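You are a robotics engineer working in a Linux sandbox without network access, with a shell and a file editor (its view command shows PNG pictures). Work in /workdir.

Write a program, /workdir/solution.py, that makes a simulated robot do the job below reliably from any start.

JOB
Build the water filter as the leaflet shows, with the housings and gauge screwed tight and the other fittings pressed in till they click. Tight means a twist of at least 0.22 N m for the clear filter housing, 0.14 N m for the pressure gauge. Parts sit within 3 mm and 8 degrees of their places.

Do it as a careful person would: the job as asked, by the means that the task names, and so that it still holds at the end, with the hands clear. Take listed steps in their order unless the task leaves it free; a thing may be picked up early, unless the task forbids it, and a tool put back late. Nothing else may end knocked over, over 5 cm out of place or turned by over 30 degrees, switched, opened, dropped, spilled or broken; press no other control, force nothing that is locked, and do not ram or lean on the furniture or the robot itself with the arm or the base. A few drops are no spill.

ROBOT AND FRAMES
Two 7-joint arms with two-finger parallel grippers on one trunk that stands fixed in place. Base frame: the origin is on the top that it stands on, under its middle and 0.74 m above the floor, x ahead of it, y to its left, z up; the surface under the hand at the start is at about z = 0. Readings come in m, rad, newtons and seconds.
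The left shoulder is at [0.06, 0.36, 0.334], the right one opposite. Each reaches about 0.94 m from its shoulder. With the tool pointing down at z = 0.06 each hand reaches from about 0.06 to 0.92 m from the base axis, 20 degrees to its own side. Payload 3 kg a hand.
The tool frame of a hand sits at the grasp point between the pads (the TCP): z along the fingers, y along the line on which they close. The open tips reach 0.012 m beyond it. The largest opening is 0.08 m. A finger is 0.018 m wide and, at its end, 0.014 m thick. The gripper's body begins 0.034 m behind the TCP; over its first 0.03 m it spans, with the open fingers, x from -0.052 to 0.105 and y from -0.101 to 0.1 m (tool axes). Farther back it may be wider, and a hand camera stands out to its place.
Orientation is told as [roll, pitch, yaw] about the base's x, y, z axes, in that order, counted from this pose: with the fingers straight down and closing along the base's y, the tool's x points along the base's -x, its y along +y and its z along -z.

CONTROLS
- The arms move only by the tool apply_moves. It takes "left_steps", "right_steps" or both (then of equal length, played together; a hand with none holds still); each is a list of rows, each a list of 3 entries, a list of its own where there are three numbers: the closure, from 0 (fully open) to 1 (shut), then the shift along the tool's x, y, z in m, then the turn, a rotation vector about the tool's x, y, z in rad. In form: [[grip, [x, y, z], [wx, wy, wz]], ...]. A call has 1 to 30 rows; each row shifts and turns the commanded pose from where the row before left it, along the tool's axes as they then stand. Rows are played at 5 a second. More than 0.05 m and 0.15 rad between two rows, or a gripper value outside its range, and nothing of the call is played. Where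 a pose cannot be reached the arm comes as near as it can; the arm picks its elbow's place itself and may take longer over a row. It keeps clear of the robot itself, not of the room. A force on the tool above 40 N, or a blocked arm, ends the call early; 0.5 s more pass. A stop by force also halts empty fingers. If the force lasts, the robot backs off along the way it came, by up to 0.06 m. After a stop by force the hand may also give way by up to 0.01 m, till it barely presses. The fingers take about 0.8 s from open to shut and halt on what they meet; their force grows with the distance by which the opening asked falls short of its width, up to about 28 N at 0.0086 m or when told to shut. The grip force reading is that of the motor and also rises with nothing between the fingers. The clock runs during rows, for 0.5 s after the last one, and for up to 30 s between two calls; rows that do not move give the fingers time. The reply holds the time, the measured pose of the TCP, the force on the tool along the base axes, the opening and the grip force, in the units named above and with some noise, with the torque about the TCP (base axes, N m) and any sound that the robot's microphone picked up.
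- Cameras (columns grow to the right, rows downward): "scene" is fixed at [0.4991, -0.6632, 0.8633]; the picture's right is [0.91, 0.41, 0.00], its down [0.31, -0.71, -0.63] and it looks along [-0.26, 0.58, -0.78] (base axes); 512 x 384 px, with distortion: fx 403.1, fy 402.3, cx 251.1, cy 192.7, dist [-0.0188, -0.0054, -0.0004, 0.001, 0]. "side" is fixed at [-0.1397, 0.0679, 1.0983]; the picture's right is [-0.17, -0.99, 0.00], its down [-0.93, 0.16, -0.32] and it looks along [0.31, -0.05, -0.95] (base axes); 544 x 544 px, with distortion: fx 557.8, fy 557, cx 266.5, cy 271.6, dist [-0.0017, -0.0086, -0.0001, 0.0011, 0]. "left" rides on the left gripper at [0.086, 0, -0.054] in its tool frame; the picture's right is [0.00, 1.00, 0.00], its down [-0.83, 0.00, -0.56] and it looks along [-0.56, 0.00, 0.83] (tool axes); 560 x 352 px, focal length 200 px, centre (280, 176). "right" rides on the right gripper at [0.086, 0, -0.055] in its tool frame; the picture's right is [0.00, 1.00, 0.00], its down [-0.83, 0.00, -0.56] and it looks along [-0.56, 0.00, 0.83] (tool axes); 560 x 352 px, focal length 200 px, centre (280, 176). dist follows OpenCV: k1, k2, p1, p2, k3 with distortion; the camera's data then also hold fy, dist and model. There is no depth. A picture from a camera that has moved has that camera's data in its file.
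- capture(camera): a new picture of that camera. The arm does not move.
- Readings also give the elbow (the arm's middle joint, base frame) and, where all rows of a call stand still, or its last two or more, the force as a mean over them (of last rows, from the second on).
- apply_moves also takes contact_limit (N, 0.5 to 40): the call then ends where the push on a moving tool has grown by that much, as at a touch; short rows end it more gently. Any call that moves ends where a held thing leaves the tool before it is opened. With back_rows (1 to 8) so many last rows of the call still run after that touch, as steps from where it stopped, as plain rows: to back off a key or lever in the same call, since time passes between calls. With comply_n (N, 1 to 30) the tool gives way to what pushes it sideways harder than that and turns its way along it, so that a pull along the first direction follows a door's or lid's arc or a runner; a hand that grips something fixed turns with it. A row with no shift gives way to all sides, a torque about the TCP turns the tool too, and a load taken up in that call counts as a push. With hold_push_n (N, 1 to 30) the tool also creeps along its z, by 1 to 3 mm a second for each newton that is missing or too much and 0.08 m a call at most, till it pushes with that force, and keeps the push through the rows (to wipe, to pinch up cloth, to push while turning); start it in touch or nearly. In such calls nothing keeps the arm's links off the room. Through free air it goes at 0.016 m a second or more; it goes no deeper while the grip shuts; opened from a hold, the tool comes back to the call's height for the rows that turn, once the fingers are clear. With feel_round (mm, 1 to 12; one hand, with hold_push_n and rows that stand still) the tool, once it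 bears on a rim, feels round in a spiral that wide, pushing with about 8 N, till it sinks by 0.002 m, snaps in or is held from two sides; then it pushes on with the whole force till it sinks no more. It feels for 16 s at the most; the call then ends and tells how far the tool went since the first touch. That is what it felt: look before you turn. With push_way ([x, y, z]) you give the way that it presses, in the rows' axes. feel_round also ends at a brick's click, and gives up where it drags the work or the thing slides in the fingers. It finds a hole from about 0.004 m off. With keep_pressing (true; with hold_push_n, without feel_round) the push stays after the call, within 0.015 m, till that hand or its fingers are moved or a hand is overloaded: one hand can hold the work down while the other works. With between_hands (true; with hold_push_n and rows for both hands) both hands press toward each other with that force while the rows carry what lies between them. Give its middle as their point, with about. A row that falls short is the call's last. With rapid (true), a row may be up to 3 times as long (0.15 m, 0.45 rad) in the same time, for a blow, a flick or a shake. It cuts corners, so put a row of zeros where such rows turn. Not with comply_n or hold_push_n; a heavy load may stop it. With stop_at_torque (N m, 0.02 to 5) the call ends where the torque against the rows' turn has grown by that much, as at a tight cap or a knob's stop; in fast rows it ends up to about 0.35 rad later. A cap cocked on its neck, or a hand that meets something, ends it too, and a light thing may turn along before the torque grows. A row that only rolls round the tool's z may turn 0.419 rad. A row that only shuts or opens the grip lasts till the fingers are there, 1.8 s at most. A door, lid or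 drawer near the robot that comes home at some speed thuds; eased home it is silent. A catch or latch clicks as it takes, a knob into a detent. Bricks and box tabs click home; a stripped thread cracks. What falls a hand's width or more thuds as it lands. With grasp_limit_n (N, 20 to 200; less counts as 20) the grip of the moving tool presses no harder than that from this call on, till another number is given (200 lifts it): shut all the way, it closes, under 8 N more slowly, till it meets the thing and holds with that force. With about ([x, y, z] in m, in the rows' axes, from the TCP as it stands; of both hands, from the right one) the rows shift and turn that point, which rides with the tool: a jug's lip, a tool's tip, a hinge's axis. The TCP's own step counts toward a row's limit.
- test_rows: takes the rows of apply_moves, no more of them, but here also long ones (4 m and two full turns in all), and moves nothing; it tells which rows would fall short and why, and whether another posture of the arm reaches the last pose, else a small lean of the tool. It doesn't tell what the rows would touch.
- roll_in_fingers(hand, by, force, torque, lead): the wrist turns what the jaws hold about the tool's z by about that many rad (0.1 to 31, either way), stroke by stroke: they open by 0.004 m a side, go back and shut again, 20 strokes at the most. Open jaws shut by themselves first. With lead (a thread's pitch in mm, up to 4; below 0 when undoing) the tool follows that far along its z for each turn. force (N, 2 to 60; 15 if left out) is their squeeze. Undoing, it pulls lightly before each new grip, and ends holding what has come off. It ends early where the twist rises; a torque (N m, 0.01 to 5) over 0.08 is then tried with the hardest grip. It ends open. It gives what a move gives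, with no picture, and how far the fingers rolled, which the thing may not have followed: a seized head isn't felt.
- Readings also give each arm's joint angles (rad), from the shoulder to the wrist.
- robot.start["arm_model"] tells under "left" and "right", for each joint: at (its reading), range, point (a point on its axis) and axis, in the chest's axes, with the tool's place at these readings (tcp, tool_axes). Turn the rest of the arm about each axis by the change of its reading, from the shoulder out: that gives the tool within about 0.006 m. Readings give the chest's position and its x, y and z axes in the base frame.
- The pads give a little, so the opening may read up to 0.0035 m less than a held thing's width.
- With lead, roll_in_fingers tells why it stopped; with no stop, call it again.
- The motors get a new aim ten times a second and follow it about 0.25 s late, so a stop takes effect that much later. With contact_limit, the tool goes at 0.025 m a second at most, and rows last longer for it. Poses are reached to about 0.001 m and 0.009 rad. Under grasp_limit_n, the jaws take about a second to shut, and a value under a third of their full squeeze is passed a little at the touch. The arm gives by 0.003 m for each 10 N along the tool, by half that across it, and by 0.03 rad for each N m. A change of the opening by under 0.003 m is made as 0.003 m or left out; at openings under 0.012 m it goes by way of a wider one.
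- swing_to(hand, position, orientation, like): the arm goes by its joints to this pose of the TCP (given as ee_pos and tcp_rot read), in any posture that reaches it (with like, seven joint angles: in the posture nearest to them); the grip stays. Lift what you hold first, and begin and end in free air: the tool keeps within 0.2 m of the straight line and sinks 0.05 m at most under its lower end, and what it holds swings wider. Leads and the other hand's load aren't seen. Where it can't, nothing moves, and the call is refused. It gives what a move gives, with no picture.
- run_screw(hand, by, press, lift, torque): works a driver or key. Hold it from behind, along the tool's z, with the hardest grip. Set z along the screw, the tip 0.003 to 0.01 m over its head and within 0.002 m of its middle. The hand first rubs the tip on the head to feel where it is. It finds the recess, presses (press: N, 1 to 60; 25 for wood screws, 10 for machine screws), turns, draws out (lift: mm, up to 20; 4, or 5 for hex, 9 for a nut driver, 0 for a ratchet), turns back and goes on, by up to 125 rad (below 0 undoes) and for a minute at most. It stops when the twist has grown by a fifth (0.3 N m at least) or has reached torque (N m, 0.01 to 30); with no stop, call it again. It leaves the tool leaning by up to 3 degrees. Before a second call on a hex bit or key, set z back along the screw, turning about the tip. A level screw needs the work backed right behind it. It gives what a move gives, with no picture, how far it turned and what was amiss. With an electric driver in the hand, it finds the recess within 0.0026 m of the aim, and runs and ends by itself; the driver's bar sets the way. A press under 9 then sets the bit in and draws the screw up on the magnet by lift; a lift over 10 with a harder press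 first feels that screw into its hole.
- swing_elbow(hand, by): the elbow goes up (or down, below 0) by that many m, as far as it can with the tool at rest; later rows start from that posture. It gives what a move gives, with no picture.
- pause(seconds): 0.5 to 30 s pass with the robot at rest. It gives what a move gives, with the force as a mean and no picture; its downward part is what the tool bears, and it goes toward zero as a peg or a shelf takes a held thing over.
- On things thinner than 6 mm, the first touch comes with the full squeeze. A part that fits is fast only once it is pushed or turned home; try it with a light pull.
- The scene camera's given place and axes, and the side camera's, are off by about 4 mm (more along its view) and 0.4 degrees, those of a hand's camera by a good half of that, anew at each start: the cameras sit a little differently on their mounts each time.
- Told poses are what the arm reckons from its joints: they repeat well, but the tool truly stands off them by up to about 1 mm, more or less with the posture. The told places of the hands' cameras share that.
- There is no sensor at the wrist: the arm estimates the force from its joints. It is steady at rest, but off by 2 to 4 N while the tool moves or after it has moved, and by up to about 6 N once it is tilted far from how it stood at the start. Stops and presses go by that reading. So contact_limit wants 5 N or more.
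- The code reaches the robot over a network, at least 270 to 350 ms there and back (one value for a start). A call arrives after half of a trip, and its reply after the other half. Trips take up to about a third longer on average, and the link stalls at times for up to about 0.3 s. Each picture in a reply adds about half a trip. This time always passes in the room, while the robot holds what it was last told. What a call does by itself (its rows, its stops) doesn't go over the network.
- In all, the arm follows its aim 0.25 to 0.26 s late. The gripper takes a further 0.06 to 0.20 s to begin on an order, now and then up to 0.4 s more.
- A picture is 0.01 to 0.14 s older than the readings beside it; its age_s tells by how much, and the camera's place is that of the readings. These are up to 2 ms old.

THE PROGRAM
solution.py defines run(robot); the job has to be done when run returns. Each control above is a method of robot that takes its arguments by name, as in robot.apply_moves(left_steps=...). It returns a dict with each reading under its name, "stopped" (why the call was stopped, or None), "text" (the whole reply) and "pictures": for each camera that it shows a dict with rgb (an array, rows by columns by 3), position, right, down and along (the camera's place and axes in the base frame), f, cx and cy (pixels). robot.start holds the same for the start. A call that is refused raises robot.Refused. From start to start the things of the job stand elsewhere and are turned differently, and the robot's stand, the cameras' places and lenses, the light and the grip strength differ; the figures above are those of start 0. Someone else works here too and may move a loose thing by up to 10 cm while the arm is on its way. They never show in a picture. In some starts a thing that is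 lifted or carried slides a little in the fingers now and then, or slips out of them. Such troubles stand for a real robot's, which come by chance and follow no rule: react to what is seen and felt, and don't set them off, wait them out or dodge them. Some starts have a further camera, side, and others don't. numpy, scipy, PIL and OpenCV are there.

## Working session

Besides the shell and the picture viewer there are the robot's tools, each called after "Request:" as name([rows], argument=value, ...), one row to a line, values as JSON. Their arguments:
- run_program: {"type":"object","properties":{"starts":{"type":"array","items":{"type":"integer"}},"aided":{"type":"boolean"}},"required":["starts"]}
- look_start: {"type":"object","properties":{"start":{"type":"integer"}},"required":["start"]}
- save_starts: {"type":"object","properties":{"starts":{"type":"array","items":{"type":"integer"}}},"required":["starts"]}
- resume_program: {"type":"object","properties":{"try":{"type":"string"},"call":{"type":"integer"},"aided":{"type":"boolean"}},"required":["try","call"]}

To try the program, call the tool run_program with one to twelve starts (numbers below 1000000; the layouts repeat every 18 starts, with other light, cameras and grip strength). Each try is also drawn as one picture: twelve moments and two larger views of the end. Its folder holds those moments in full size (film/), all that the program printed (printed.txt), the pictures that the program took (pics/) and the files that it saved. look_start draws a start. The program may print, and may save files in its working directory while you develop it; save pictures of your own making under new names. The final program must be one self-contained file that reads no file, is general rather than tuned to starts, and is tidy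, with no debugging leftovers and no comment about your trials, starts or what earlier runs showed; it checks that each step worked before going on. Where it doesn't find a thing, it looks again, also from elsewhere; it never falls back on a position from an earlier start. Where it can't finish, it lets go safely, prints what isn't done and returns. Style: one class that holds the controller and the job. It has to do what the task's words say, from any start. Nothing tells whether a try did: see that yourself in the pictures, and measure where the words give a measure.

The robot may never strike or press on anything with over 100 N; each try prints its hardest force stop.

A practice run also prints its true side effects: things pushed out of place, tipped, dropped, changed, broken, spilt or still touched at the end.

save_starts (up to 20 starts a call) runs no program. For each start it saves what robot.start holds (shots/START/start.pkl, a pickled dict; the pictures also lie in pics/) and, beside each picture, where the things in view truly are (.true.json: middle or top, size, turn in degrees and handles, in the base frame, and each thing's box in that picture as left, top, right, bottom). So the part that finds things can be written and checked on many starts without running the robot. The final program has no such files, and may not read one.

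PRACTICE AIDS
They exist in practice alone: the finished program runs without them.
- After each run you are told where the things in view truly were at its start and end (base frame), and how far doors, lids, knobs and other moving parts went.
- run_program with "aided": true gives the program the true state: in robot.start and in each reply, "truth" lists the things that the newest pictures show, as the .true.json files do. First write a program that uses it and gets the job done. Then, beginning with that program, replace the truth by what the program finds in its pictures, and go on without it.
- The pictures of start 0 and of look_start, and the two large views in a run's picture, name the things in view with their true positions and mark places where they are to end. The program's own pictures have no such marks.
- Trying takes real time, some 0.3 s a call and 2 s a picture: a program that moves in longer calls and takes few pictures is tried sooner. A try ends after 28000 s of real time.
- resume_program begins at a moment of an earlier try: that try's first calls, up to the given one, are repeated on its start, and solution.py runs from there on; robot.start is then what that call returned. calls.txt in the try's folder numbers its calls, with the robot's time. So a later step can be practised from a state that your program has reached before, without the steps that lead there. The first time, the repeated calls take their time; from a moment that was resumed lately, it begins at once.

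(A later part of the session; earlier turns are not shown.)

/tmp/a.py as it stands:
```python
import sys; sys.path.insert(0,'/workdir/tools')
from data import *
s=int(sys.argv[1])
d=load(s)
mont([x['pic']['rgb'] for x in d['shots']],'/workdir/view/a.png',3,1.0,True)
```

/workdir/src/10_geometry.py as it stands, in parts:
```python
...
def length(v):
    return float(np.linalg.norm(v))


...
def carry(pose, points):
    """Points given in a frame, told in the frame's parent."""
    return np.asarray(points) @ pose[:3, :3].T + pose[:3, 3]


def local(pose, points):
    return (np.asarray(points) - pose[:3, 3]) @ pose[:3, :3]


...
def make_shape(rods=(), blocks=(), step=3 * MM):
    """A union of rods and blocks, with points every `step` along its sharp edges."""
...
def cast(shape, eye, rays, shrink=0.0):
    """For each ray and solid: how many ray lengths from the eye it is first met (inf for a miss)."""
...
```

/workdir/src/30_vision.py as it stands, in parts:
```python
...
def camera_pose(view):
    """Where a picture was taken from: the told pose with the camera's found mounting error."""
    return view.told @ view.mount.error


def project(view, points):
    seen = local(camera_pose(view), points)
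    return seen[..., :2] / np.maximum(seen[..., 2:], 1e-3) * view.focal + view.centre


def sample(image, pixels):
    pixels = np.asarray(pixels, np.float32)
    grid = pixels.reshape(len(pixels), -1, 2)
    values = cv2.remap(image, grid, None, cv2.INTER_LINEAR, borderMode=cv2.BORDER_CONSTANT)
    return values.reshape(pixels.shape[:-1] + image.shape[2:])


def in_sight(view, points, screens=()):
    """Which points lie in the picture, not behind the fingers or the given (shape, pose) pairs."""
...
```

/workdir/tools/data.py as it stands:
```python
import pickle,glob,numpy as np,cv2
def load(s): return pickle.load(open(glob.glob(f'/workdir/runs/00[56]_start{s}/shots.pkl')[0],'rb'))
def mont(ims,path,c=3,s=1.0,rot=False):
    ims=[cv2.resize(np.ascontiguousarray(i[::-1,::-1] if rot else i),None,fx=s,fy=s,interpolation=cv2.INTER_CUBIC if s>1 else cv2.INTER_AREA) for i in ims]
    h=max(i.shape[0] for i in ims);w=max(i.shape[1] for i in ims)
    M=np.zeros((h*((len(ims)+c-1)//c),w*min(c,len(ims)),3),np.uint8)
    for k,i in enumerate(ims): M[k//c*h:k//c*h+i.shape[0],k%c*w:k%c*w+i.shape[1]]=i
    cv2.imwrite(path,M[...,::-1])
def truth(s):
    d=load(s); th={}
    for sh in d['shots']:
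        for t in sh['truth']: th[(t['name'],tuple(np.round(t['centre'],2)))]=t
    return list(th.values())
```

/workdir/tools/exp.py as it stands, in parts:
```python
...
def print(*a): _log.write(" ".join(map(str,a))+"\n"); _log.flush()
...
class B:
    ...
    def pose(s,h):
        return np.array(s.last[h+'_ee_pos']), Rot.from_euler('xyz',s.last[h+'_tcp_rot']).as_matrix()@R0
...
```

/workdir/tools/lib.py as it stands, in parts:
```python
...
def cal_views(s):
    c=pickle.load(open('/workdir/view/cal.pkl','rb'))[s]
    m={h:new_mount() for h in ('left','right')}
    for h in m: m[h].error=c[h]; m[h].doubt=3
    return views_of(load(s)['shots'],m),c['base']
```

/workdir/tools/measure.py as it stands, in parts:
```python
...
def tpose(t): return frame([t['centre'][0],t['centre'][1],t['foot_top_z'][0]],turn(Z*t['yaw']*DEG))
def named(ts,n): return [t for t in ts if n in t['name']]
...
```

View /workdir/view/a.png

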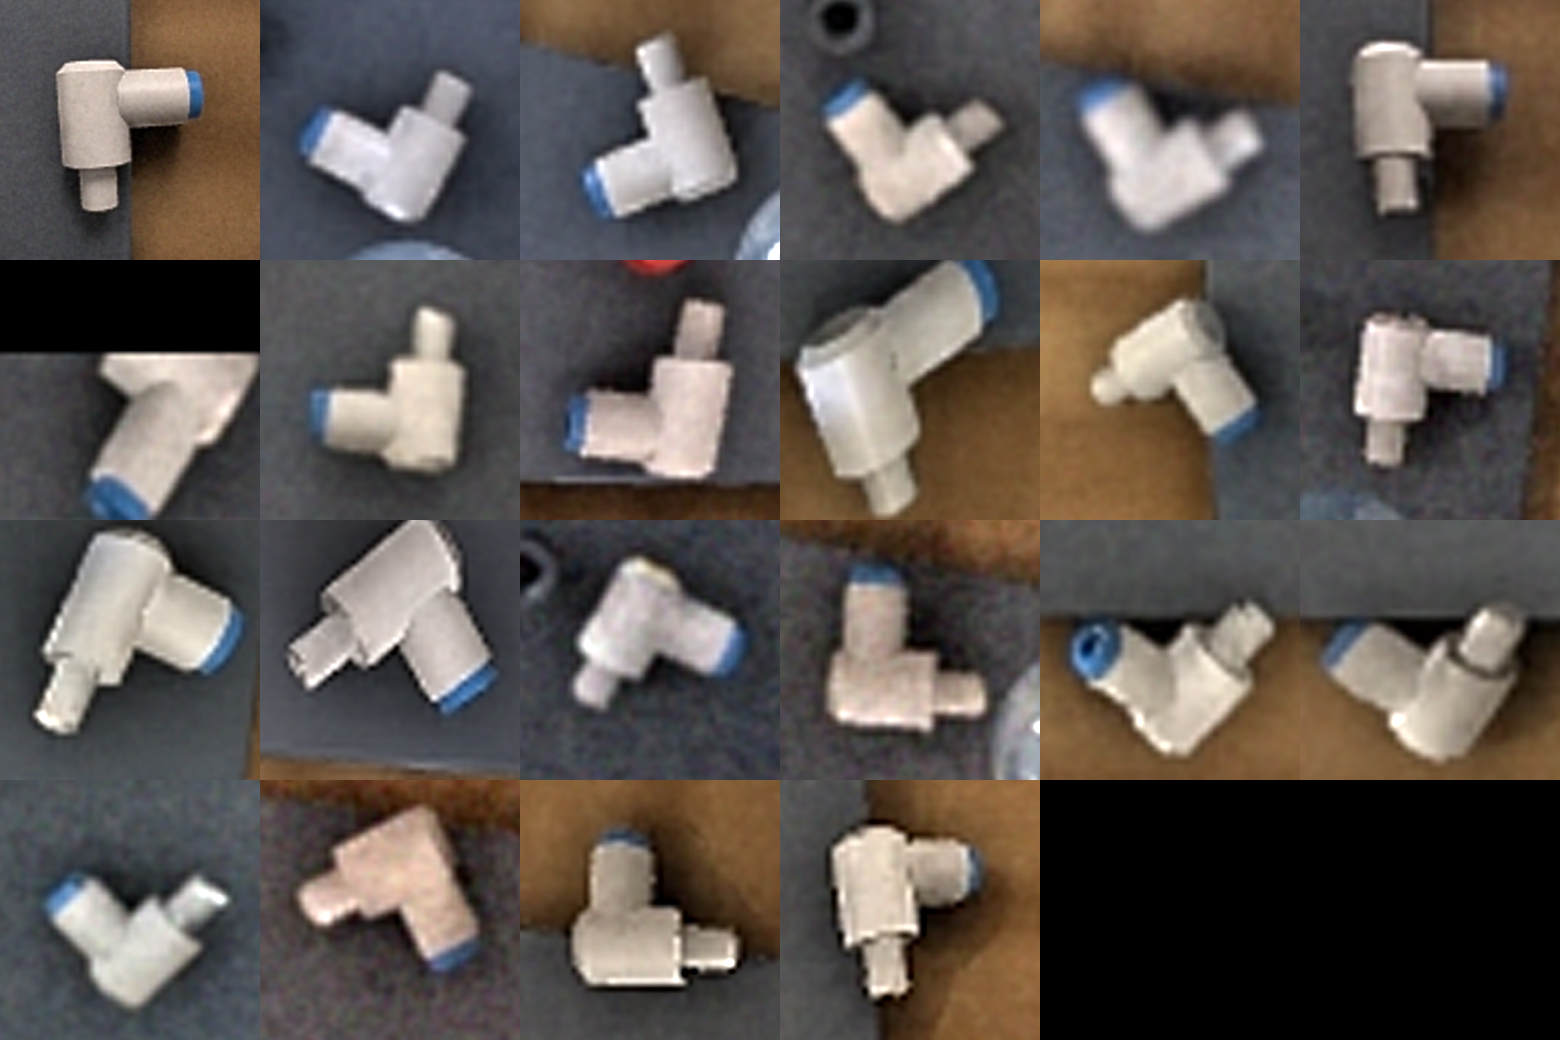

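```bash
cd /workdir && cat > /tmp/c.py <<'E'
import sys; sys.path.insert(0,'/workdir/tools')
from measure import *
SH=dict(ring=make_shape([rod(1,3,27.6,bore=25.6)]),cream=make_shape([rod(0,91,20,bore=8)]),black=make_shape([rod(0,91,20,bore=8)]),green=make_shape([rod(0,91,20,bore=8)]),
 housing=make_shape([rod(0,93,27),rod(93,111,15)]),stopper=make_shape([rod(0,10,4.4),rod(10,25,7.9)]),knob=make_shape([rod(0,20,14)]),gauge=make_shape([rod(0,18,4.5),rod(18,33.5,20),rod(33.5,34,17.5)]))
S={}
def pix(v,shape,pose,shrink=0.001):
    cam=camera_pose(v); c=project(v,carry(pose,shape.middle)); d=local(cam,carry(pose,shape.middle))[2]
    if d<0.1 or length(cam[:3,3]-pose[:3,3])>0.42: return
    r=int(shape.reach*200/d*1.5)+2
    g=np.stack(np.meshgrid(np.arange(-r,r),np.arange(-r,r)),-1).reshape(-1,2)+c.astype(int)
    g=g[(g[:,0]>=0)&(g[:,0]<560)&(g[:,1]>=0)&(g[:,1]<352)]; g=g[v.free[g[:,1],g[:,0]]>0]
    if not len(g): return
    ok=None
    for o in ((0,0),(1.5,0),(-1.5,0),(0,1.5),(0,-1.5))[:1 if shape is SH['ring'] else 5]:
        rays=np.c_[(g+o-v.centre)/v.focal,np.ones(len(g))]@cam[:3,:3].T@pose[:3,:3]
        t=cast(shape,local(pose,cam[:3,3]),rays); k=np.where(np.isfinite(t.min(1)),t.argmin(1),-1)
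        ok=k if ok is None else np.where(ok==k,k,-1)
    for k in set(ok)-{-1}: yield k,v.rgb[g[ok==k,1],g[ok==k,0]]
rng=np.random.default_rng(0)
WB={}
for s in range(18):
    W,B=cal_views(s); T=truth(s)
    for h in ('left','right'):
        V=[v for v in W if v.h==h]
        P=carry(B,np.array([(x,y,34) for x in (-125,-43,43,125) for y in (-15,10,55)])*MM)
        c=np.vstack([sample(v.rgb,project(v,P))[in_sight(v,P)] for v in V[:3]]); wb=np.median(c,0)
        Fp=np.array([(10,sg*(40+y),z) for sg in(-1,1) for y,z in ((12,-3),(14,-10),(17,-16),(21,-22))])*MM
        fw=np.median(np.vstack([sample(v.rgb,project(v,carry(v.tool,Fp))) for v in V]),0)
        WB[s,h]=wb; print(s,h,wb.round(),np.log(wb/wb[1])[[0,2]].round(2),fw.round(),(np.log(fw/wb)-np.log(fw/wb)[1]*np.array([1,0,1])).round(2))
        def add(n,c):
            if len(c): S.setdefault(n,[]).append((c[rng.integers(0,len(c),12)]+2)/wb)
        for v in V:
            for n,sh in SH.items():
                for t in named(T,n):
                    if t['tilt']==0:
                        for k,c in pix(v,sh,tpose(t)): add(n+str(k),c)
            for n in ('grey parts','blue parts'):
                for t in named(T,n):
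                    P=carry(tpose(t),np.c_[rng.uniform(-.12,.12,(60,2)),np.full(60,.008)]); ok=in_sight(v,P)
                    if ok.sum()>40: add(n,np.median(sample(v.rgb,project(v,P[ok][:40])).reshape(8,5,3),1))
            t=named(T,'elbow')[0]; P=np.array([t['centre']])+rng.normal(0,.004,(10,3))
            if in_sight(v,P).all(): c=sample(v.rgb,project(v,P)); add('elbow',c[np.argsort(c.sum(1))[-6:]])
            c=v.rgb[20:200:9,100:460:9].reshape(-1,3); q=(c+2)/wb; add('wood',c[q[:,0]>1.25*q[:,2]])
pickle.dump(S,open('/tmp/cols.pkl','wb'))
im=np.full((800,1600,3),255,np.uint8)
cols=dict(ring0=(255,120,0),cream0=(200,200,0),black0=(0,0,0),green0=(0,180,0),housing0=(0,200,255),housing1=(255,0,255),stopper1=(255,0,0),knob0=(0,0,255),gauge0=(255,215,120),gauge1=(90,0,90),gauge2=(0,255,160),elbow=(255,150,200),wood=(140,90,40),**{'grey parts':(128,128,128),'blue parts':(80,110,170)})
for n,col in list(cols.items())[::-1]:
    if n not in S: continue
    c=np.log(np.vstack(S[n])); f=np.c_[c[:,0]-c[:,2],c[:,1]-(c[:,0]+c[:,2])/2,c.mean(1)]
    print(n,len(c),*np.percentile(f,[5,50,95],0).T.round(2))
    for a in f[rng.integers(0,len(f),500)]:
        cv2.circle(im,(int(350+a[0]*200),int(400-a[1]*400)),2,col,-1); cv2.circle(im,(int(1150+a[0]*200),int(200-a[2]*200)),2,col,-1)
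mont([im],'/workdir/view/a.png',1)
E
OMP_NUM_THREADS=1 python /tmp/c.py
```

```text
0 left [181. 187. 204.] [-0.03  0.09] [112. 117. 130.] [-0.01 -0.47  0.02]
0 right [160. 165. 182.] [-0.03  0.1 ] [203. 213. 237.] [-0.02  0.26  0.01]
1 left [128. 123. 125.] [0.03 0.02] [154. 156. 167.] [-0.05  0.23  0.05]
1 right [137. 137. 141.] [-0.    0.03] [254. 255. 255.] [ 0.    0.62 -0.03]
2 left [136. 125. 118.] [ 0.08 -0.06] [129. 127. 127.] [-0.06  0.01  0.06]
2 right [136. 122. 113.] [ 0.11 -0.07] [205. 194. 192.] [-0.06  0.47  0.06]
3 left [140. 141. 151.] [-0.01  0.06] [ 99. 100. 107.] [-0.   -0.35  0.  ]
3 right [125. 120. 124.] [0.05 0.03] [164. 160. 171.] [-0.02  0.29  0.03]
4 left [195. 182. 174.] [ 0.07 -0.05] [170. 161. 158.] [-0.02 -0.12  0.03]
4 right [164. 161. 153.] [ 0.02 -0.05] [194. 194. 189.] [-0.02  0.19  0.02]
5 left [158. 150. 147.] [ 0.05 -0.01] [117. 111. 109.] [-0.  -0.3 -0. ]
5 right [131. 126. 124.] [ 0.04 -0.02] [165. 159. 161.] [-0.01  0.23  0.03]
6 left [150. 142. 133.] [ 0.05 -0.07] [142. 137. 132.] [-0.02 -0.03  0.03]
6 right [147. 140. 129.] [ 0.05 -0.08] [196. 187. 180.] [-0.01  0.29  0.04]
7 left [112. 105. 104.] [ 0.07 -0.  ] [84. 81. 83.] [-0.03 -0.26  0.04]
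7 right [112. 107. 105.] [ 0.05 -0.02] [180. 181. 191.] [-0.05  0.53  0.08]
8 left [111. 108. 104.] [ 0.03 -0.03] [85. 87. 88.] [-0.04 -0.22  0.05]
8 right [109. 108.  98.] [ 0.01 -0.09] [124. 135. 137.] [-0.1   0.22  0.11]
9 left [124. 115. 110.] [ 0.07 -0.05] [122. 119. 121.] [-0.05  0.03  0.06]
9 right [119. 112. 109.] [ 0.07 -0.03] [186. 182. 187.] [-0.04  0.49  0.06]
10 left [167. 167. 165.] [-0.   -0.02] [93. 93. 91.] [ 0.   -0.59 -0.  ]
10 right [162. 156. 143.] [ 0.04 -0.08] [215. 211. 200.] [-0.02  0.3   0.03]
11 left [221. 214. 213.] [ 0.03 -0.  ] [160. 155. 157.] [-0.   -0.32  0.02]
11 right [164. 166. 173.] [-0.01  0.04] [193. 198. 207.] [-0.02  0.18  0.  ]
12 left [164. 156. 161.] [0.06 0.04] [111. 113. 118.] [-0.08 -0.32  0.01]
12 right [146. 141. 139.] [ 0.04 -0.01] [188. 183. 186.] [-0.01  0.26  0.03]
13 left [116. 105.  98.] [ 0.1  -0.07] [107. 100.  95.] [-0.03 -0.05  0.03]
13 right [106.  96.  89.] [ 0.1  -0.08] [230. 220. 218.] [-0.06  0.83  0.07]
14 left [126. 120. 112.] [ 0.05 -0.07] [103. 100.  95.] [-0.02 -0.18  0.01]
14 right [100.  98.  95.] [ 0.02 -0.04] [143. 141. 142.] [-0.01  0.37  0.04]
15 left [168. 168. 167.] [ 0. -0.] [121. 124. 127.] [-0.03 -0.3   0.03]
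15 right [153. 149. 142.] [ 0.03 -0.04] [219. 216. 214.] [-0.01  0.37  0.03]
16 left [143. 127. 122.] [ 0.12 -0.04] [109.  98.  96.] [-0.01 -0.26  0.02]
16 right [118. 113. 111.] [ 0.05 -0.02] [200. 202. 207.] [-0.06  0.58  0.04]
17 left [128. 122. 115.] [ 0.05 -0.06] [109. 105. 102.] [-0.01 -0.15  0.04]
17 right [132. 125. 124.] [ 0.06 -0.01] [217. 213. 218.] [-0.04  0.53  0.04]
blue parts 1248 [-0.62 -0.49 -0.22] [-0.04 -0.    0.18] [-0.76 -0.37  0.09]
grey parts 1284 [-0.21 -0.1   0.25] [-0.12 -0.01  0.06] [-1.56 -1.18 -0.76]
wood 2592 [0.3  0.57 0.76] [0.01 0.06 0.09] [-1.42 -0.56  0.4 ]
elbow 1320 [-0.04  0.04  0.13] [-0.01  0.01  0.03] [-1.05 -0.45 -0.07]
gauge2 852 [-0.15 -0.03  0.03] [-0.03  0.01  0.03] [0.14 0.56 0.83]
gauge1 840 [-0.52 -0.2   0.18] [-0.06 -0.03  0.01] [-1.69 -0.92 -0.18]
knob0 684 [-1.43 -1.09 -0.7 ] [-0.07  0.02  0.09] [-1.16 -0.36  0.15]
stopper1 984 [0.55 1.11 1.5 ] [-0.61 -0.48 -0.21] [-2.01 -1.23 -0.54]
housing1 1740 [-0.03  0.05  0.13] [-0.01  0.    0.02] [-0.86 -0.42  0.02]
housing0 1884 [-0.4  -0.29 -0.1 ] [-0.    0.02  0.04] [-1.1  -0.67 -0.07]
green0 816 [-0.37 -0.19 -0.09] [0.36 0.47 0.53] [-1.13 -0.43  0.37]
black0 984 [-0.32 -0.08  0.03] [-0.06 -0.03  0.01] [-2.21 -0.97 -0.31]
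cream0 684 [0.06 0.22 0.4 ] [0.04 0.07 0.1 ] [-0.97  0.13  0.65]
ring0 3072 [0.8  1.04 1.41] [-0.09 -0.04  0.04] [-1.62 -0.99 -0.59]
```

View /workdir/view/a.png

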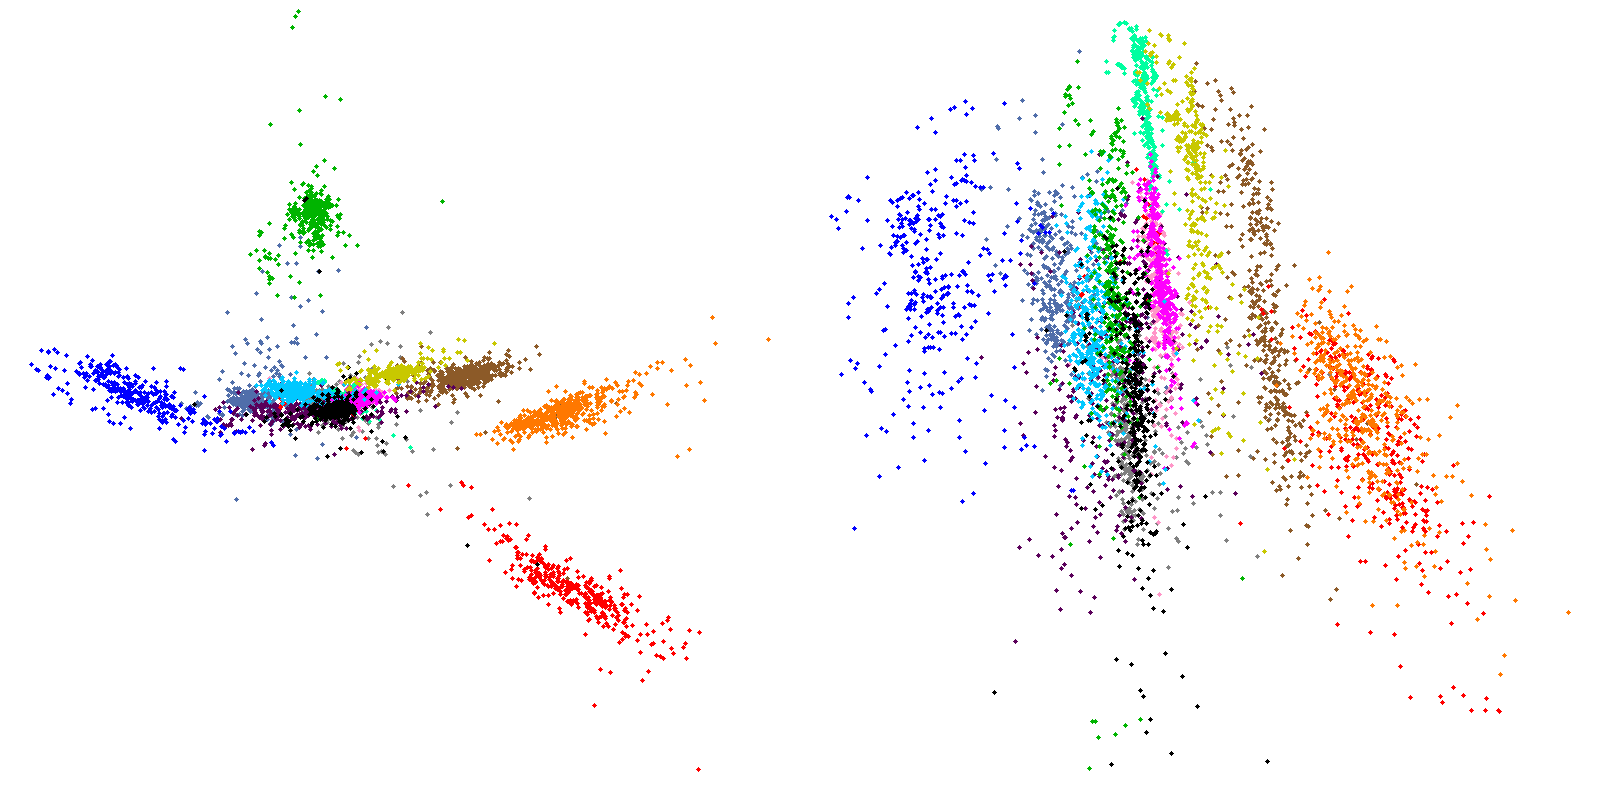

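```bash
cd /workdir && python - <<'E'
import re
s=open('/tmp/c.py').read()
s=s.replace("WB[s,h]=wb; print(s,h,wb.round(),np.log(wb/wb[1])[[0,2]].round(2),fw.round(),(np.log(fw/wb)-np.log(fw/wb)[1]*np.array([1,0,1])).round(2))","""
        for v in V:
            r,g,b=np.log((v.rgb+2)/(wb+2)).astype(np.float32).transpose(2,0,1); L=(r+g+b)/3; w=r-b+0.09*L; gr=g-(r+b)/2
            wood=(abs(w-0.52)<0.14)&(abs(gr-0.06)<0.06); blue=(abs(w+0.53)<0.09)&(abs(gr)<0.05)
            m=((wood|blue)*v.free).astype(np.float32)
            bl=lambda a:cv2.resize(cv2.GaussianBlur(cv2.resize(a,(35,22),interpolation=cv2.INTER_AREA),(0,0),4),(560,352))
            ref=(bl(m*(L+0.15*blue).astype(np.float32))+0.002*-0.4)/(bl(m)+0.002)
            v.old=v.rgb; v.rgb=np.dstack([w,gr,L-ref]).astype(np.float32)""")
s=s.replace("(c[rng.integers(0,len(c),12)]+2)/wb","c[rng.integers(0,len(c),12)]")
s=s.replace("q=(c+2)/wb; add('wood',c[q[:,0]>1.25*q[:,2]])","add('wood',c[c[:,0]>0.25]); P=carry(B,np.array([(x,y,34) for x in (-125,-43,43,125) for y in (-15,10,55)])*MM); add('deck',sample(v.rgb,project(v,P))[in_sight(v,P)])")
s=s.replace("c[np.argsort(c.sum(1))[-6:]]","c[np.argsort(c[:,2])[-6:]]")
s=s.replace("c=np.log(np.vstack(S[n])); f=np.c_[c[:,0]-c[:,2],c[:,1]-(c[:,0]+c[:,2])/2,c.mean(1)]","f=np.vstack(S[n])").replace("wood=(140","deck=(200,200,200),wood=(140").replace("200-a[2]*200","300-a[2]*200")
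open('/tmp/c2.py','w').write(s)
E
OMP_NUM_THREADS=1 python /tmp/c2.py
```

```text
blue parts 800 [-0.62 -0.52 -0.27] [-0.02 -0.    0.02] [-0.37 -0.12  0.09]
grey parts 800 [-0.29 -0.23 -0.15] [-0.03 -0.01  0.01] [-0.55 -0.19  0.07]
wood 800 [0.33 0.53 0.66] [0.01 0.06 0.09] [-0.37  0.03  0.29]
deck 800 [-0.05 -0.    0.05] [-0.01 -0.    0.01] [0.35 0.69 0.96]
elbow 800 [-0.07  0.    0.06] [-0.01  0.    0.03] [-0.01  0.58  0.87]
gauge2 800 [-0.08  0.02  0.08] [-0.02  0.01  0.03] [0.44 0.68 0.84]
gauge1 800 [-0.65 -0.27  0.13] [-0.06 -0.03  0.01] [-1.41 -0.8  -0.02]
knob0 800 [-1.48 -1.12 -0.74] [-0.08  0.02  0.09] [-0.85 -0.04  0.21]
stopper1 800 [0.5  1.   1.32] [-0.62 -0.47 -0.26] [-1.16 -0.23  0.23]
housing1 800 [-0.04  0.02  0.07] [-0.01  0.    0.02] [0.24 0.72 0.93]
housing0 800 [-0.45 -0.34 -0.17] [-0.    0.02  0.04] [0.06 0.39 0.95]
green0 800 [-0.38 -0.23 -0.11] [0.36 0.47 0.54] [-0.91 -0.06  0.42]
black0 800 [-0.4  -0.17 -0.05] [-0.07 -0.03  0.02] [-1.97 -0.64 -0.16]
cream0 800 [0.08 0.23 0.35] [0.04 0.07 0.09] [-0.7   0.34  0.7 ]
ring0 800 [0.72 0.94 1.27] [-0.09 -0.04  0.04] [-0.7  -0.12  0.18]
```

View /workdir/view/a.png

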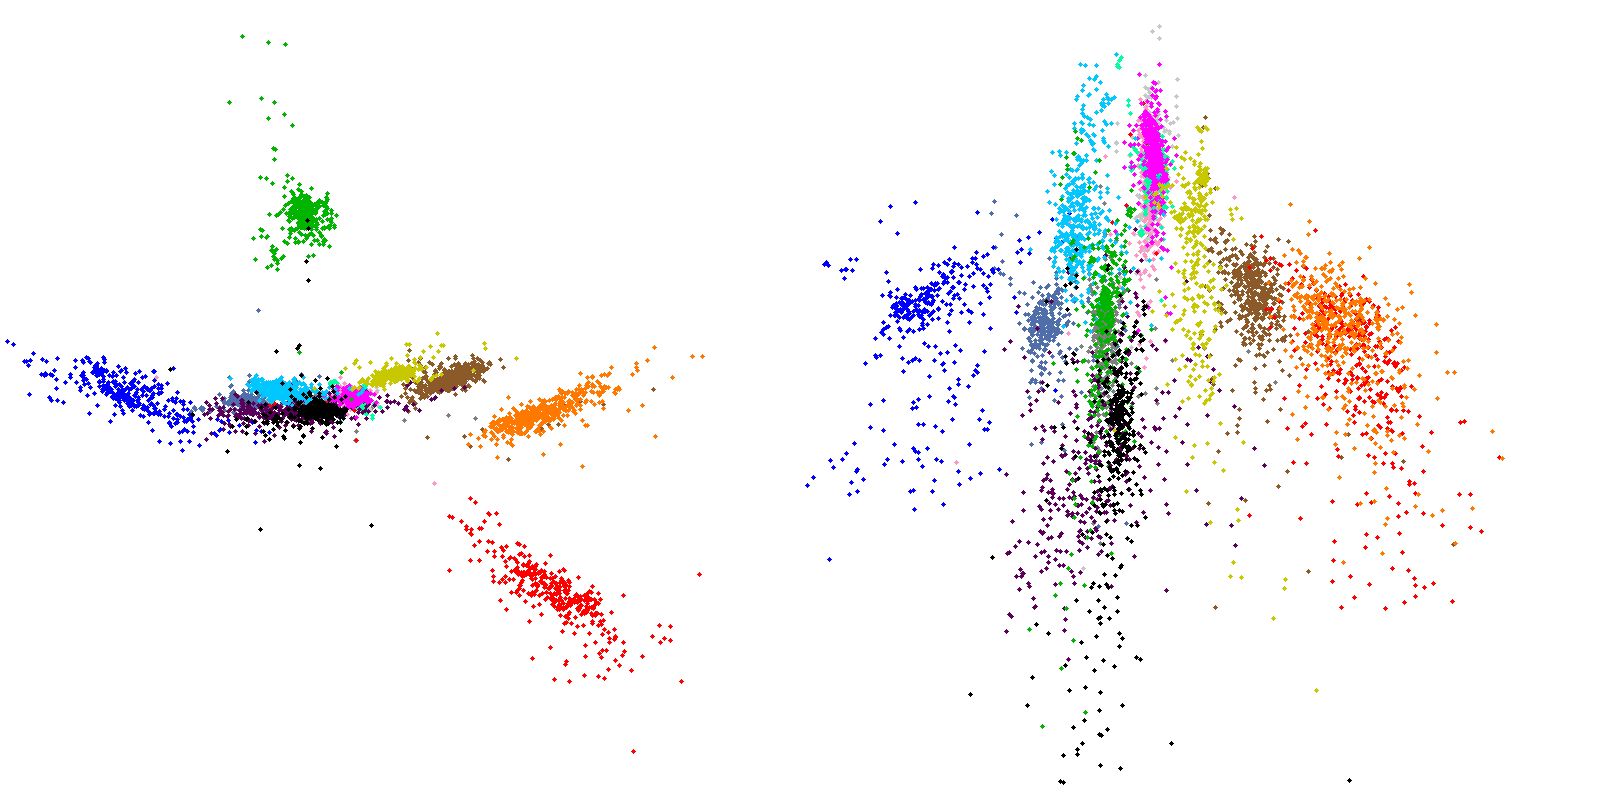

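```bash
cd /workdir && cat > src/32_colour.py <<'E'


# ---------------------------------------------------------------- colours

# Mean and spread of warmth (red over blue), greenness and lightness, all as logarithms.
TONES = {
    "wood": ((0.53, 0.06, 0.0), (0.10, 0.035, 0.30)),
    "white": ((0.0, 0.0, 0.55), (0.06, 0.03, 0.38)),
    "cream": ((0.23, 0.07, 0.25), (0.07, 0.03, 0.50)),
    "clear": ((-0.33, 0.02, 0.45), (0.09, 0.03, 0.30)),
    "grey": ((-0.23, -0.01, -0.2), (0.06, 0.03, 0.22)),
    "black": ((-0.17, -0.03, -0.9), (0.14, 0.04, 0.45)),
    "azure": ((-0.53, 0.0, -0.15), (0.07, 0.03, 0.28)),
    "blue": ((-1.1, 0.02, -0.15), (0.22, 0.07, 0.45)),
    "red": ((1.0, -0.47, -0.3), (0.28, 0.13, 0.50)),
    "orange": ((0.97, -0.04, -0.15), (0.17, 0.05, 0.35)),
    "green": ((-0.23, 0.46, -0.1), (0.12, 0.10, 0.50)),
}
TONE_LOW, TONE_STEP, TONE_BINS = np.float32([-1.4, -0.6, -1.3]), np.float32([0.025, 0.0125, 0.1]), (110, 92, 23)


def tone_table():
    """For each colour, how likely a pixel of each tone belongs to it; the last entry is for unseen pixels."""
    grid = np.indices(TONE_BINS).reshape(3, -1).T * TONE_STEP + TONE_LOW
    odds = {name: (1 + np.sum(((grid - mean) / spread) ** 2, 1) / 12) ** -7.5 / np.prod(spread) ** 0.5
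            for name, (mean, spread) in TONES.items()}
    total = sum(odds.values()) + 0.05
    odds["black"] = odds["black"] + 0.7 * odds["grey"]
    odds["steel"] = odds["white"] + odds["black"] + odds["clear"] + 0.5 * odds["cream"]
    return {name: np.float32(np.append(share / total, 0)) for name, share in odds.items()}


TONE_TABLE = tone_table()
UNSEEN = int(np.prod(TONE_BINS))


def tone_map(view):
    """Each pixel's entry in the tone table. Lightness is told against the table top round about."""
    def blurred(image):
        small = cv2.resize(np.float32(image), None, fx=1 / 16, fy=1 / 16, interpolation=cv2.INTER_AREA)
        return cv2.GaussianBlur(small, (0, 0), 4)

    red, green, blue = cv2.split(np.log((view.rgb + 2) / np.float32(view.mount.white + 2)))
    light = (red + green + blue) / 3
    warmth, greenness = red - blue + 0.09 * light, green - (red + blue) / 2
    board = (np.abs(warmth + 0.53) < 0.09) & (np.abs(greenness) < 0.05)
    known = (board | (np.abs(warmth - 0.52) < 0.14) & (np.abs(greenness - 0.06) < 0.06)) * view.free
    usual = (blurred(known * (light + 0.15 * board)) - 0.005 * 0.65) / (blurred(known) + 0.005)
    light -= cv2.resize(usual, light.shape[::-1])
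    bins = [np.int32((value - low) / step + 0.5)
            for value, low, step in zip((warmth, greenness, light), TONE_LOW, TONE_STEP)]
    return np.where(view.free > 0, np.ravel_multi_index(bins, TONE_BINS, mode="clip"), UNSEEN).astype(np.int32)


def tones_at(view, points):
    pixels = np.int32(project(view, points).clip(0, np.array(view.tones.shape[::-1]) - 1) + 0.5)
    return view.tones[pixels[..., 1], pixels[..., 0]]


def white_of(views, points):
    """The colour that the given white points show in these views."""
    return np.median(np.vstack([sample(v.rgb, project(v, points))[in_sight(v, points)] for v in views]), 0)
E
cat >> tools/lib.py <<'E'
PAL=dict(wood=(120,80,30),white=(255,255,255),cream=(255,255,120),clear=(120,230,255),grey=(110,110,110),black=(0,0,0),azure=(70,100,160),blue=(0,0,255),red=(255,0,0),orange=(255,140,0),green=(0,220,0))
def labels(v):
    T=dict(TONE_TABLE); T['black']=T['black']-0.7*T['grey']
    rest=1-sum(T[n] for n in PAL)
    L=sum(T[n][:,None]*np.array(c) for n,c in PAL.items())+rest[:,None]*np.array((200,0,200))
    return L.clip(0,255).astype(np.uint8)[v.tones]
DECKPTS=np.array([(x,y,34) for x in (-125,-43,43,125) for y in (-15,10,55)])*MM
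def col_views(s):
    W,B=cal_views(s)
    for V in (W[:6],W[6:]):
        V[0].mount.white=white_of(V[:3],carry(B,DECKPTS))
        for v in V: v.tones=tone_map(v)
    return W,B
E
cat > /tmp/d.py <<'E'
import sys,time; sys.path.insert(0,'/workdir/tools')
t=time.time()
from measure import *
print(time.time()-t)
ims=[]
for s in map(int,sys.argv[1:]):
    W,B=col_views(s); ims+=[labels(W[k]) for k in (3,6,9)]
t=time.time(); tone_map(W[0]); print(time.time()-t)
mont(ims,'/workdir/view/a.png',3,1,True)
E
OMP_NUM_THREADS=1 python /tmp/d.py 1 5 8 12
```

```text
0.3049595355987549
0.0038607120513916016
```

View /workdir/view/a.png

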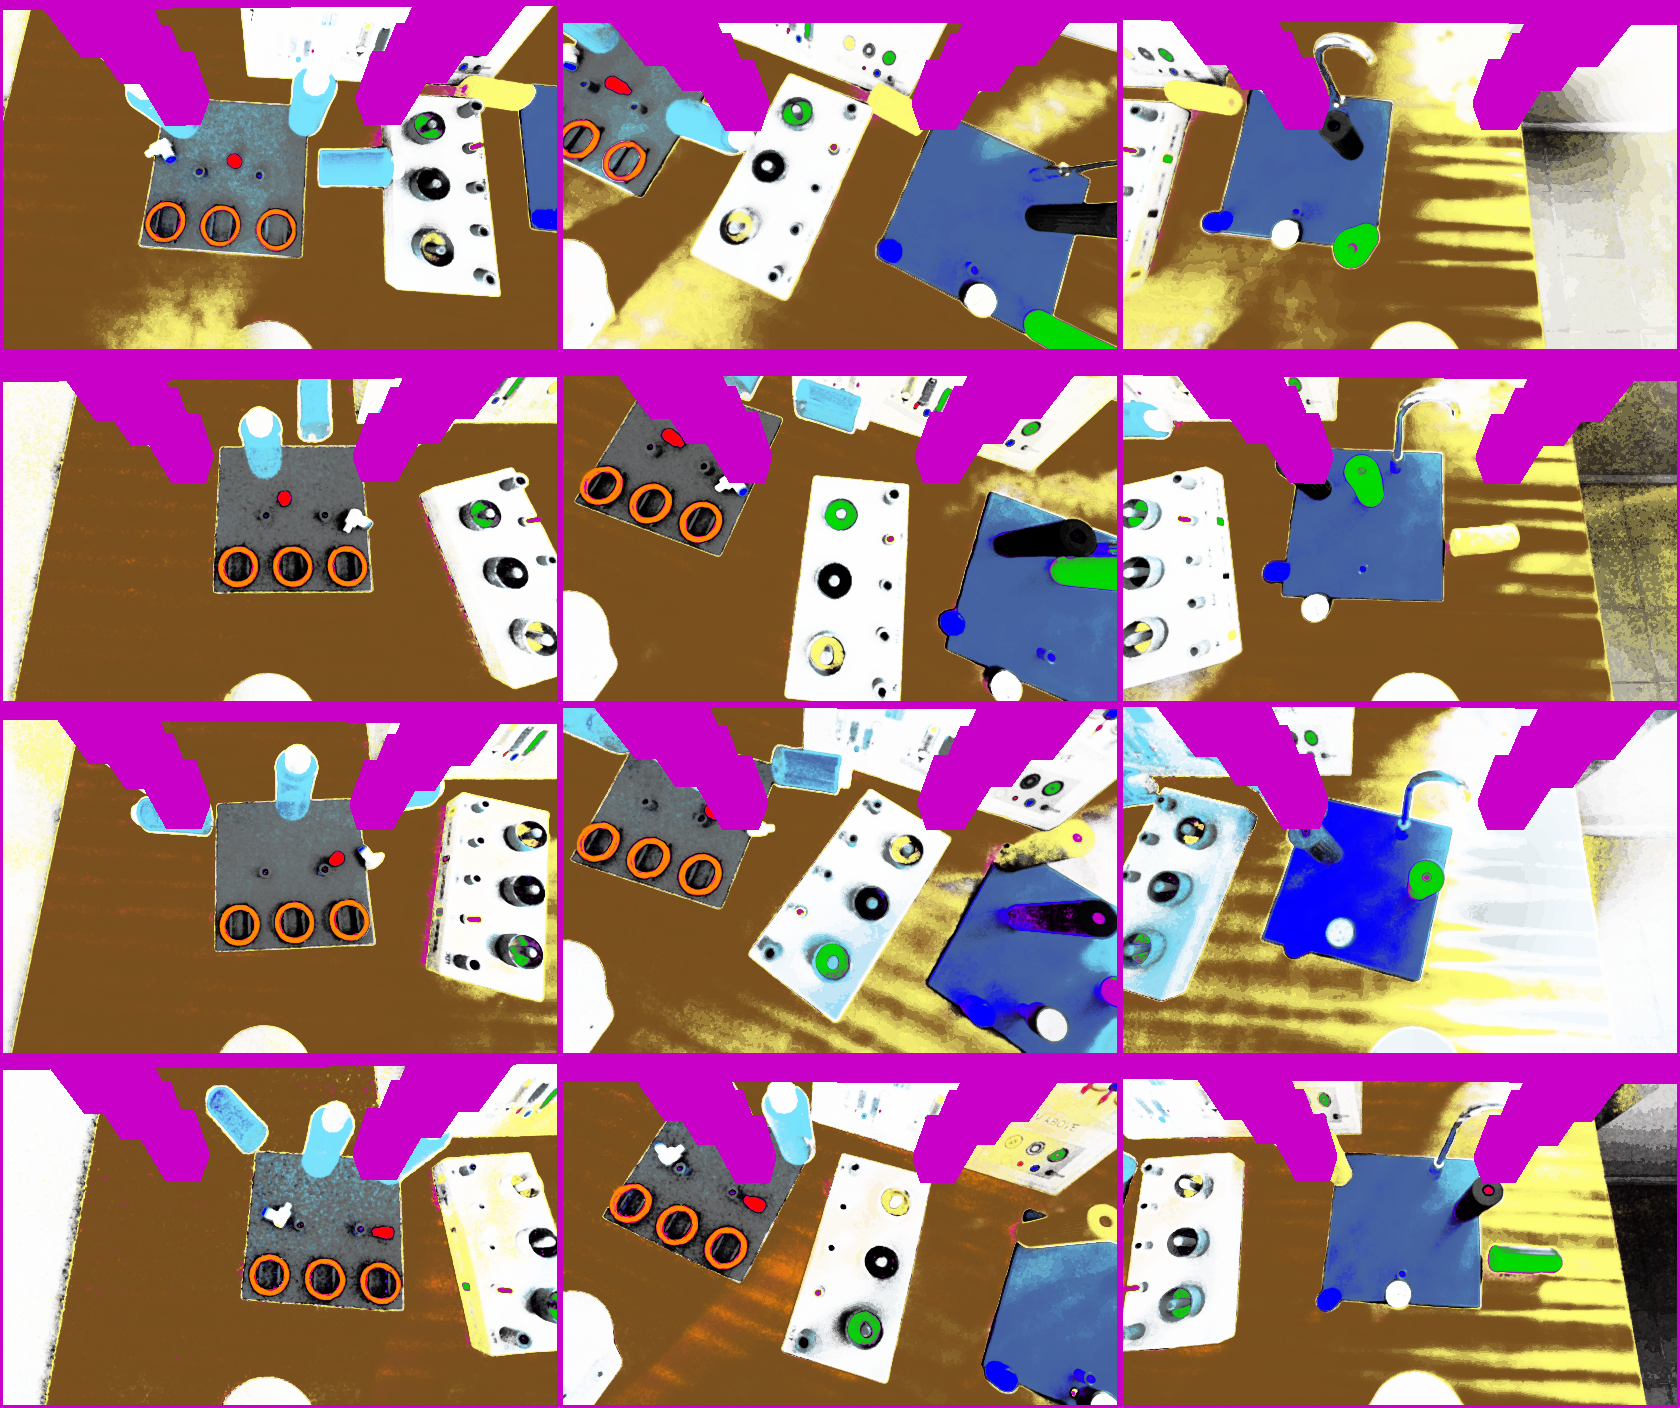

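```bash
cd /workdir && python - <<'E'
s=open('/tmp/c2.py').read()
s=s.replace("S.setdefault(n,[])","S.setdefault((s,h,n),[])")
s=s[:s.index("pickle.dump(S")]+'''
def m(s,h,n,q=50): return np.percentile(np.vstack(S[s,h,n])[:,0],q) if (s,h,n) in S else np.nan
for s in range(18):
    print(s,'R',*[f'{n[:5]} {m(s,"right",n):.2f}' for n in ('blue parts','gauge2','black0','knob0','wood')],'cream',*[f'{m(s,"right","cream0",q):.2f}' for q in (10,50,90)],'| L',*[f'{n[:5]} {m(s,"left",n):.2f}' for n in ('blue parts','grey parts','elbow','housing0','wood','ring0')])
'''
open('/tmp/c3.py','w').write(s)
E
OMP_NUM_THREADS=1 python /tmp/c3.py; python /tmp/a.py 8
```

```text
0 R blue  -0.52 gauge nan black -0.17 knob0 nan wood 0.49 cream 0.14 0.17 0.22 | L blue  -0.48 grey  -0.25 elbow 0.03 housi -0.38 wood 0.53 ring0 0.97
1 R blue  -0.53 gauge 0.08 black -0.16 knob0 -1.19 wood 0.46 cream nan nan nan | L blue  -0.56 grey  -0.29 elbow -0.05 housi -0.37 wood 0.51 ring0 0.80
2 R blue  -0.59 gauge -0.00 black -0.23 knob0 -0.98 wood 0.47 cream 0.17 0.23 0.28 | L blue  nan grey  -0.23 elbow -0.04 housi -0.39 wood 0.51 ring0 0.88
3 R blue  -0.48 gauge 0.07 black -0.14 knob0 -1.19 wood 0.47 cream 0.15 0.25 0.28 | L blue  -0.57 grey  -0.19 elbow 0.06 housi -0.32 wood 0.59 ring0 0.98
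4 R blue  -0.49 gauge 0.02 black -0.16 knob0 nan wood 0.53 cream 0.17 0.22 0.29 | L blue  -0.55 grey  -0.24 elbow 0.01 housi -0.34 wood 0.52 ring0 0.89
5 R blue  -0.54 gauge 0.02 black -0.21 knob0 nan wood 0.54 cream nan nan nan | L blue  nan grey  -0.19 elbow 0.02 housi -0.33 wood 0.56 ring0 0.94
6 R blue  -0.50 gauge 0.04 black -0.11 knob0 -0.98 wood 0.55 cream nan nan nan | L blue  -0.53 grey  -0.24 elbow -0.02 housi -0.34 wood 0.54 ring0 0.95
7 R blue  -0.50 gauge -0.00 black -0.20 knob0 -1.24 wood 0.48 cream 0.05 0.09 0.21 | L blue  nan grey  -0.21 elbow 0.02 housi -0.37 wood 0.60 ring0 1.04
8 R blue  -0.70 gauge -0.09 black -0.39 knob0 -1.45 wood 0.34 cream 0.08 0.16 0.29 | L blue  -0.50 grey  -0.19 elbow 0.05 housi -0.42 wood 0.59 ring0 1.02
9 R blue  -0.55 gauge -0.01 black -0.20 knob0 nan wood 0.46 cream nan nan nan | L blue  -0.47 grey  -0.23 elbow -0.00 housi -0.38 wood 0.51 ring0 0.91
10 R blue  -0.46 gauge 0.00 black -0.13 knob0 nan wood 0.49 cream 0.14 0.20 0.26 | L blue  -0.52 grey  -0.22 elbow 0.03 housi -0.36 wood 0.56 ring0 0.95
11 R blue  -0.52 gauge 0.03 black -0.17 knob0 -1.23 wood 0.51 cream 0.17 0.21 0.25 | L blue  -0.43 grey  -0.23 elbow -0.00 housi -0.35 wood 0.55 ring0 0.88
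12 R blue  -0.55 gauge 0.00 black -0.18 knob0 -1.11 wood 0.47 cream 0.18 0.29 0.41 | L blue  -0.44 grey  -0.23 elbow -0.03 housi -0.26 wood 0.54 ring0 0.95
13 R blue  -0.51 gauge 0.03 black -0.06 knob0 nan wood 0.50 cream 0.22 0.28 0.36 | L blue  -0.52 grey  -0.23 elbow -0.00 housi -0.30 wood 0.58 ring0 0.97
14 R blue  -0.52 gauge 0.03 black -0.21 knob0 nan wood 0.54 cream 0.20 0.25 0.34 | L blue  -0.43 grey  -0.22 elbow -0.02 housi -0.33 wood 0.54 ring0 0.91
15 R blue  -0.50 gauge 0.03 black -0.15 knob0 -1.12 wood 0.52 cream 0.22 0.27 0.31 | L blue  -0.51 grey  -0.26 elbow -0.04 housi -0.23 wood 0.55 ring0 0.96
16 R blue  -0.56 gauge -0.00 black -0.14 knob0 -1.24 wood 0.51 cream 0.17 0.25 0.30 | L blue  -0.46 grey  -0.22 elbow -0.01 housi -0.30 wood 0.58 ring0 0.94
17 R blue  -0.53 gauge 0.03 black -0.16 knob0 -1.15 wood 0.51 cream 0.14 0.23 0.27 | L blue  -0.55 grey  -0.22 elbow 0.02 housi -0.34 wood 0.57 ring0 0.86
```

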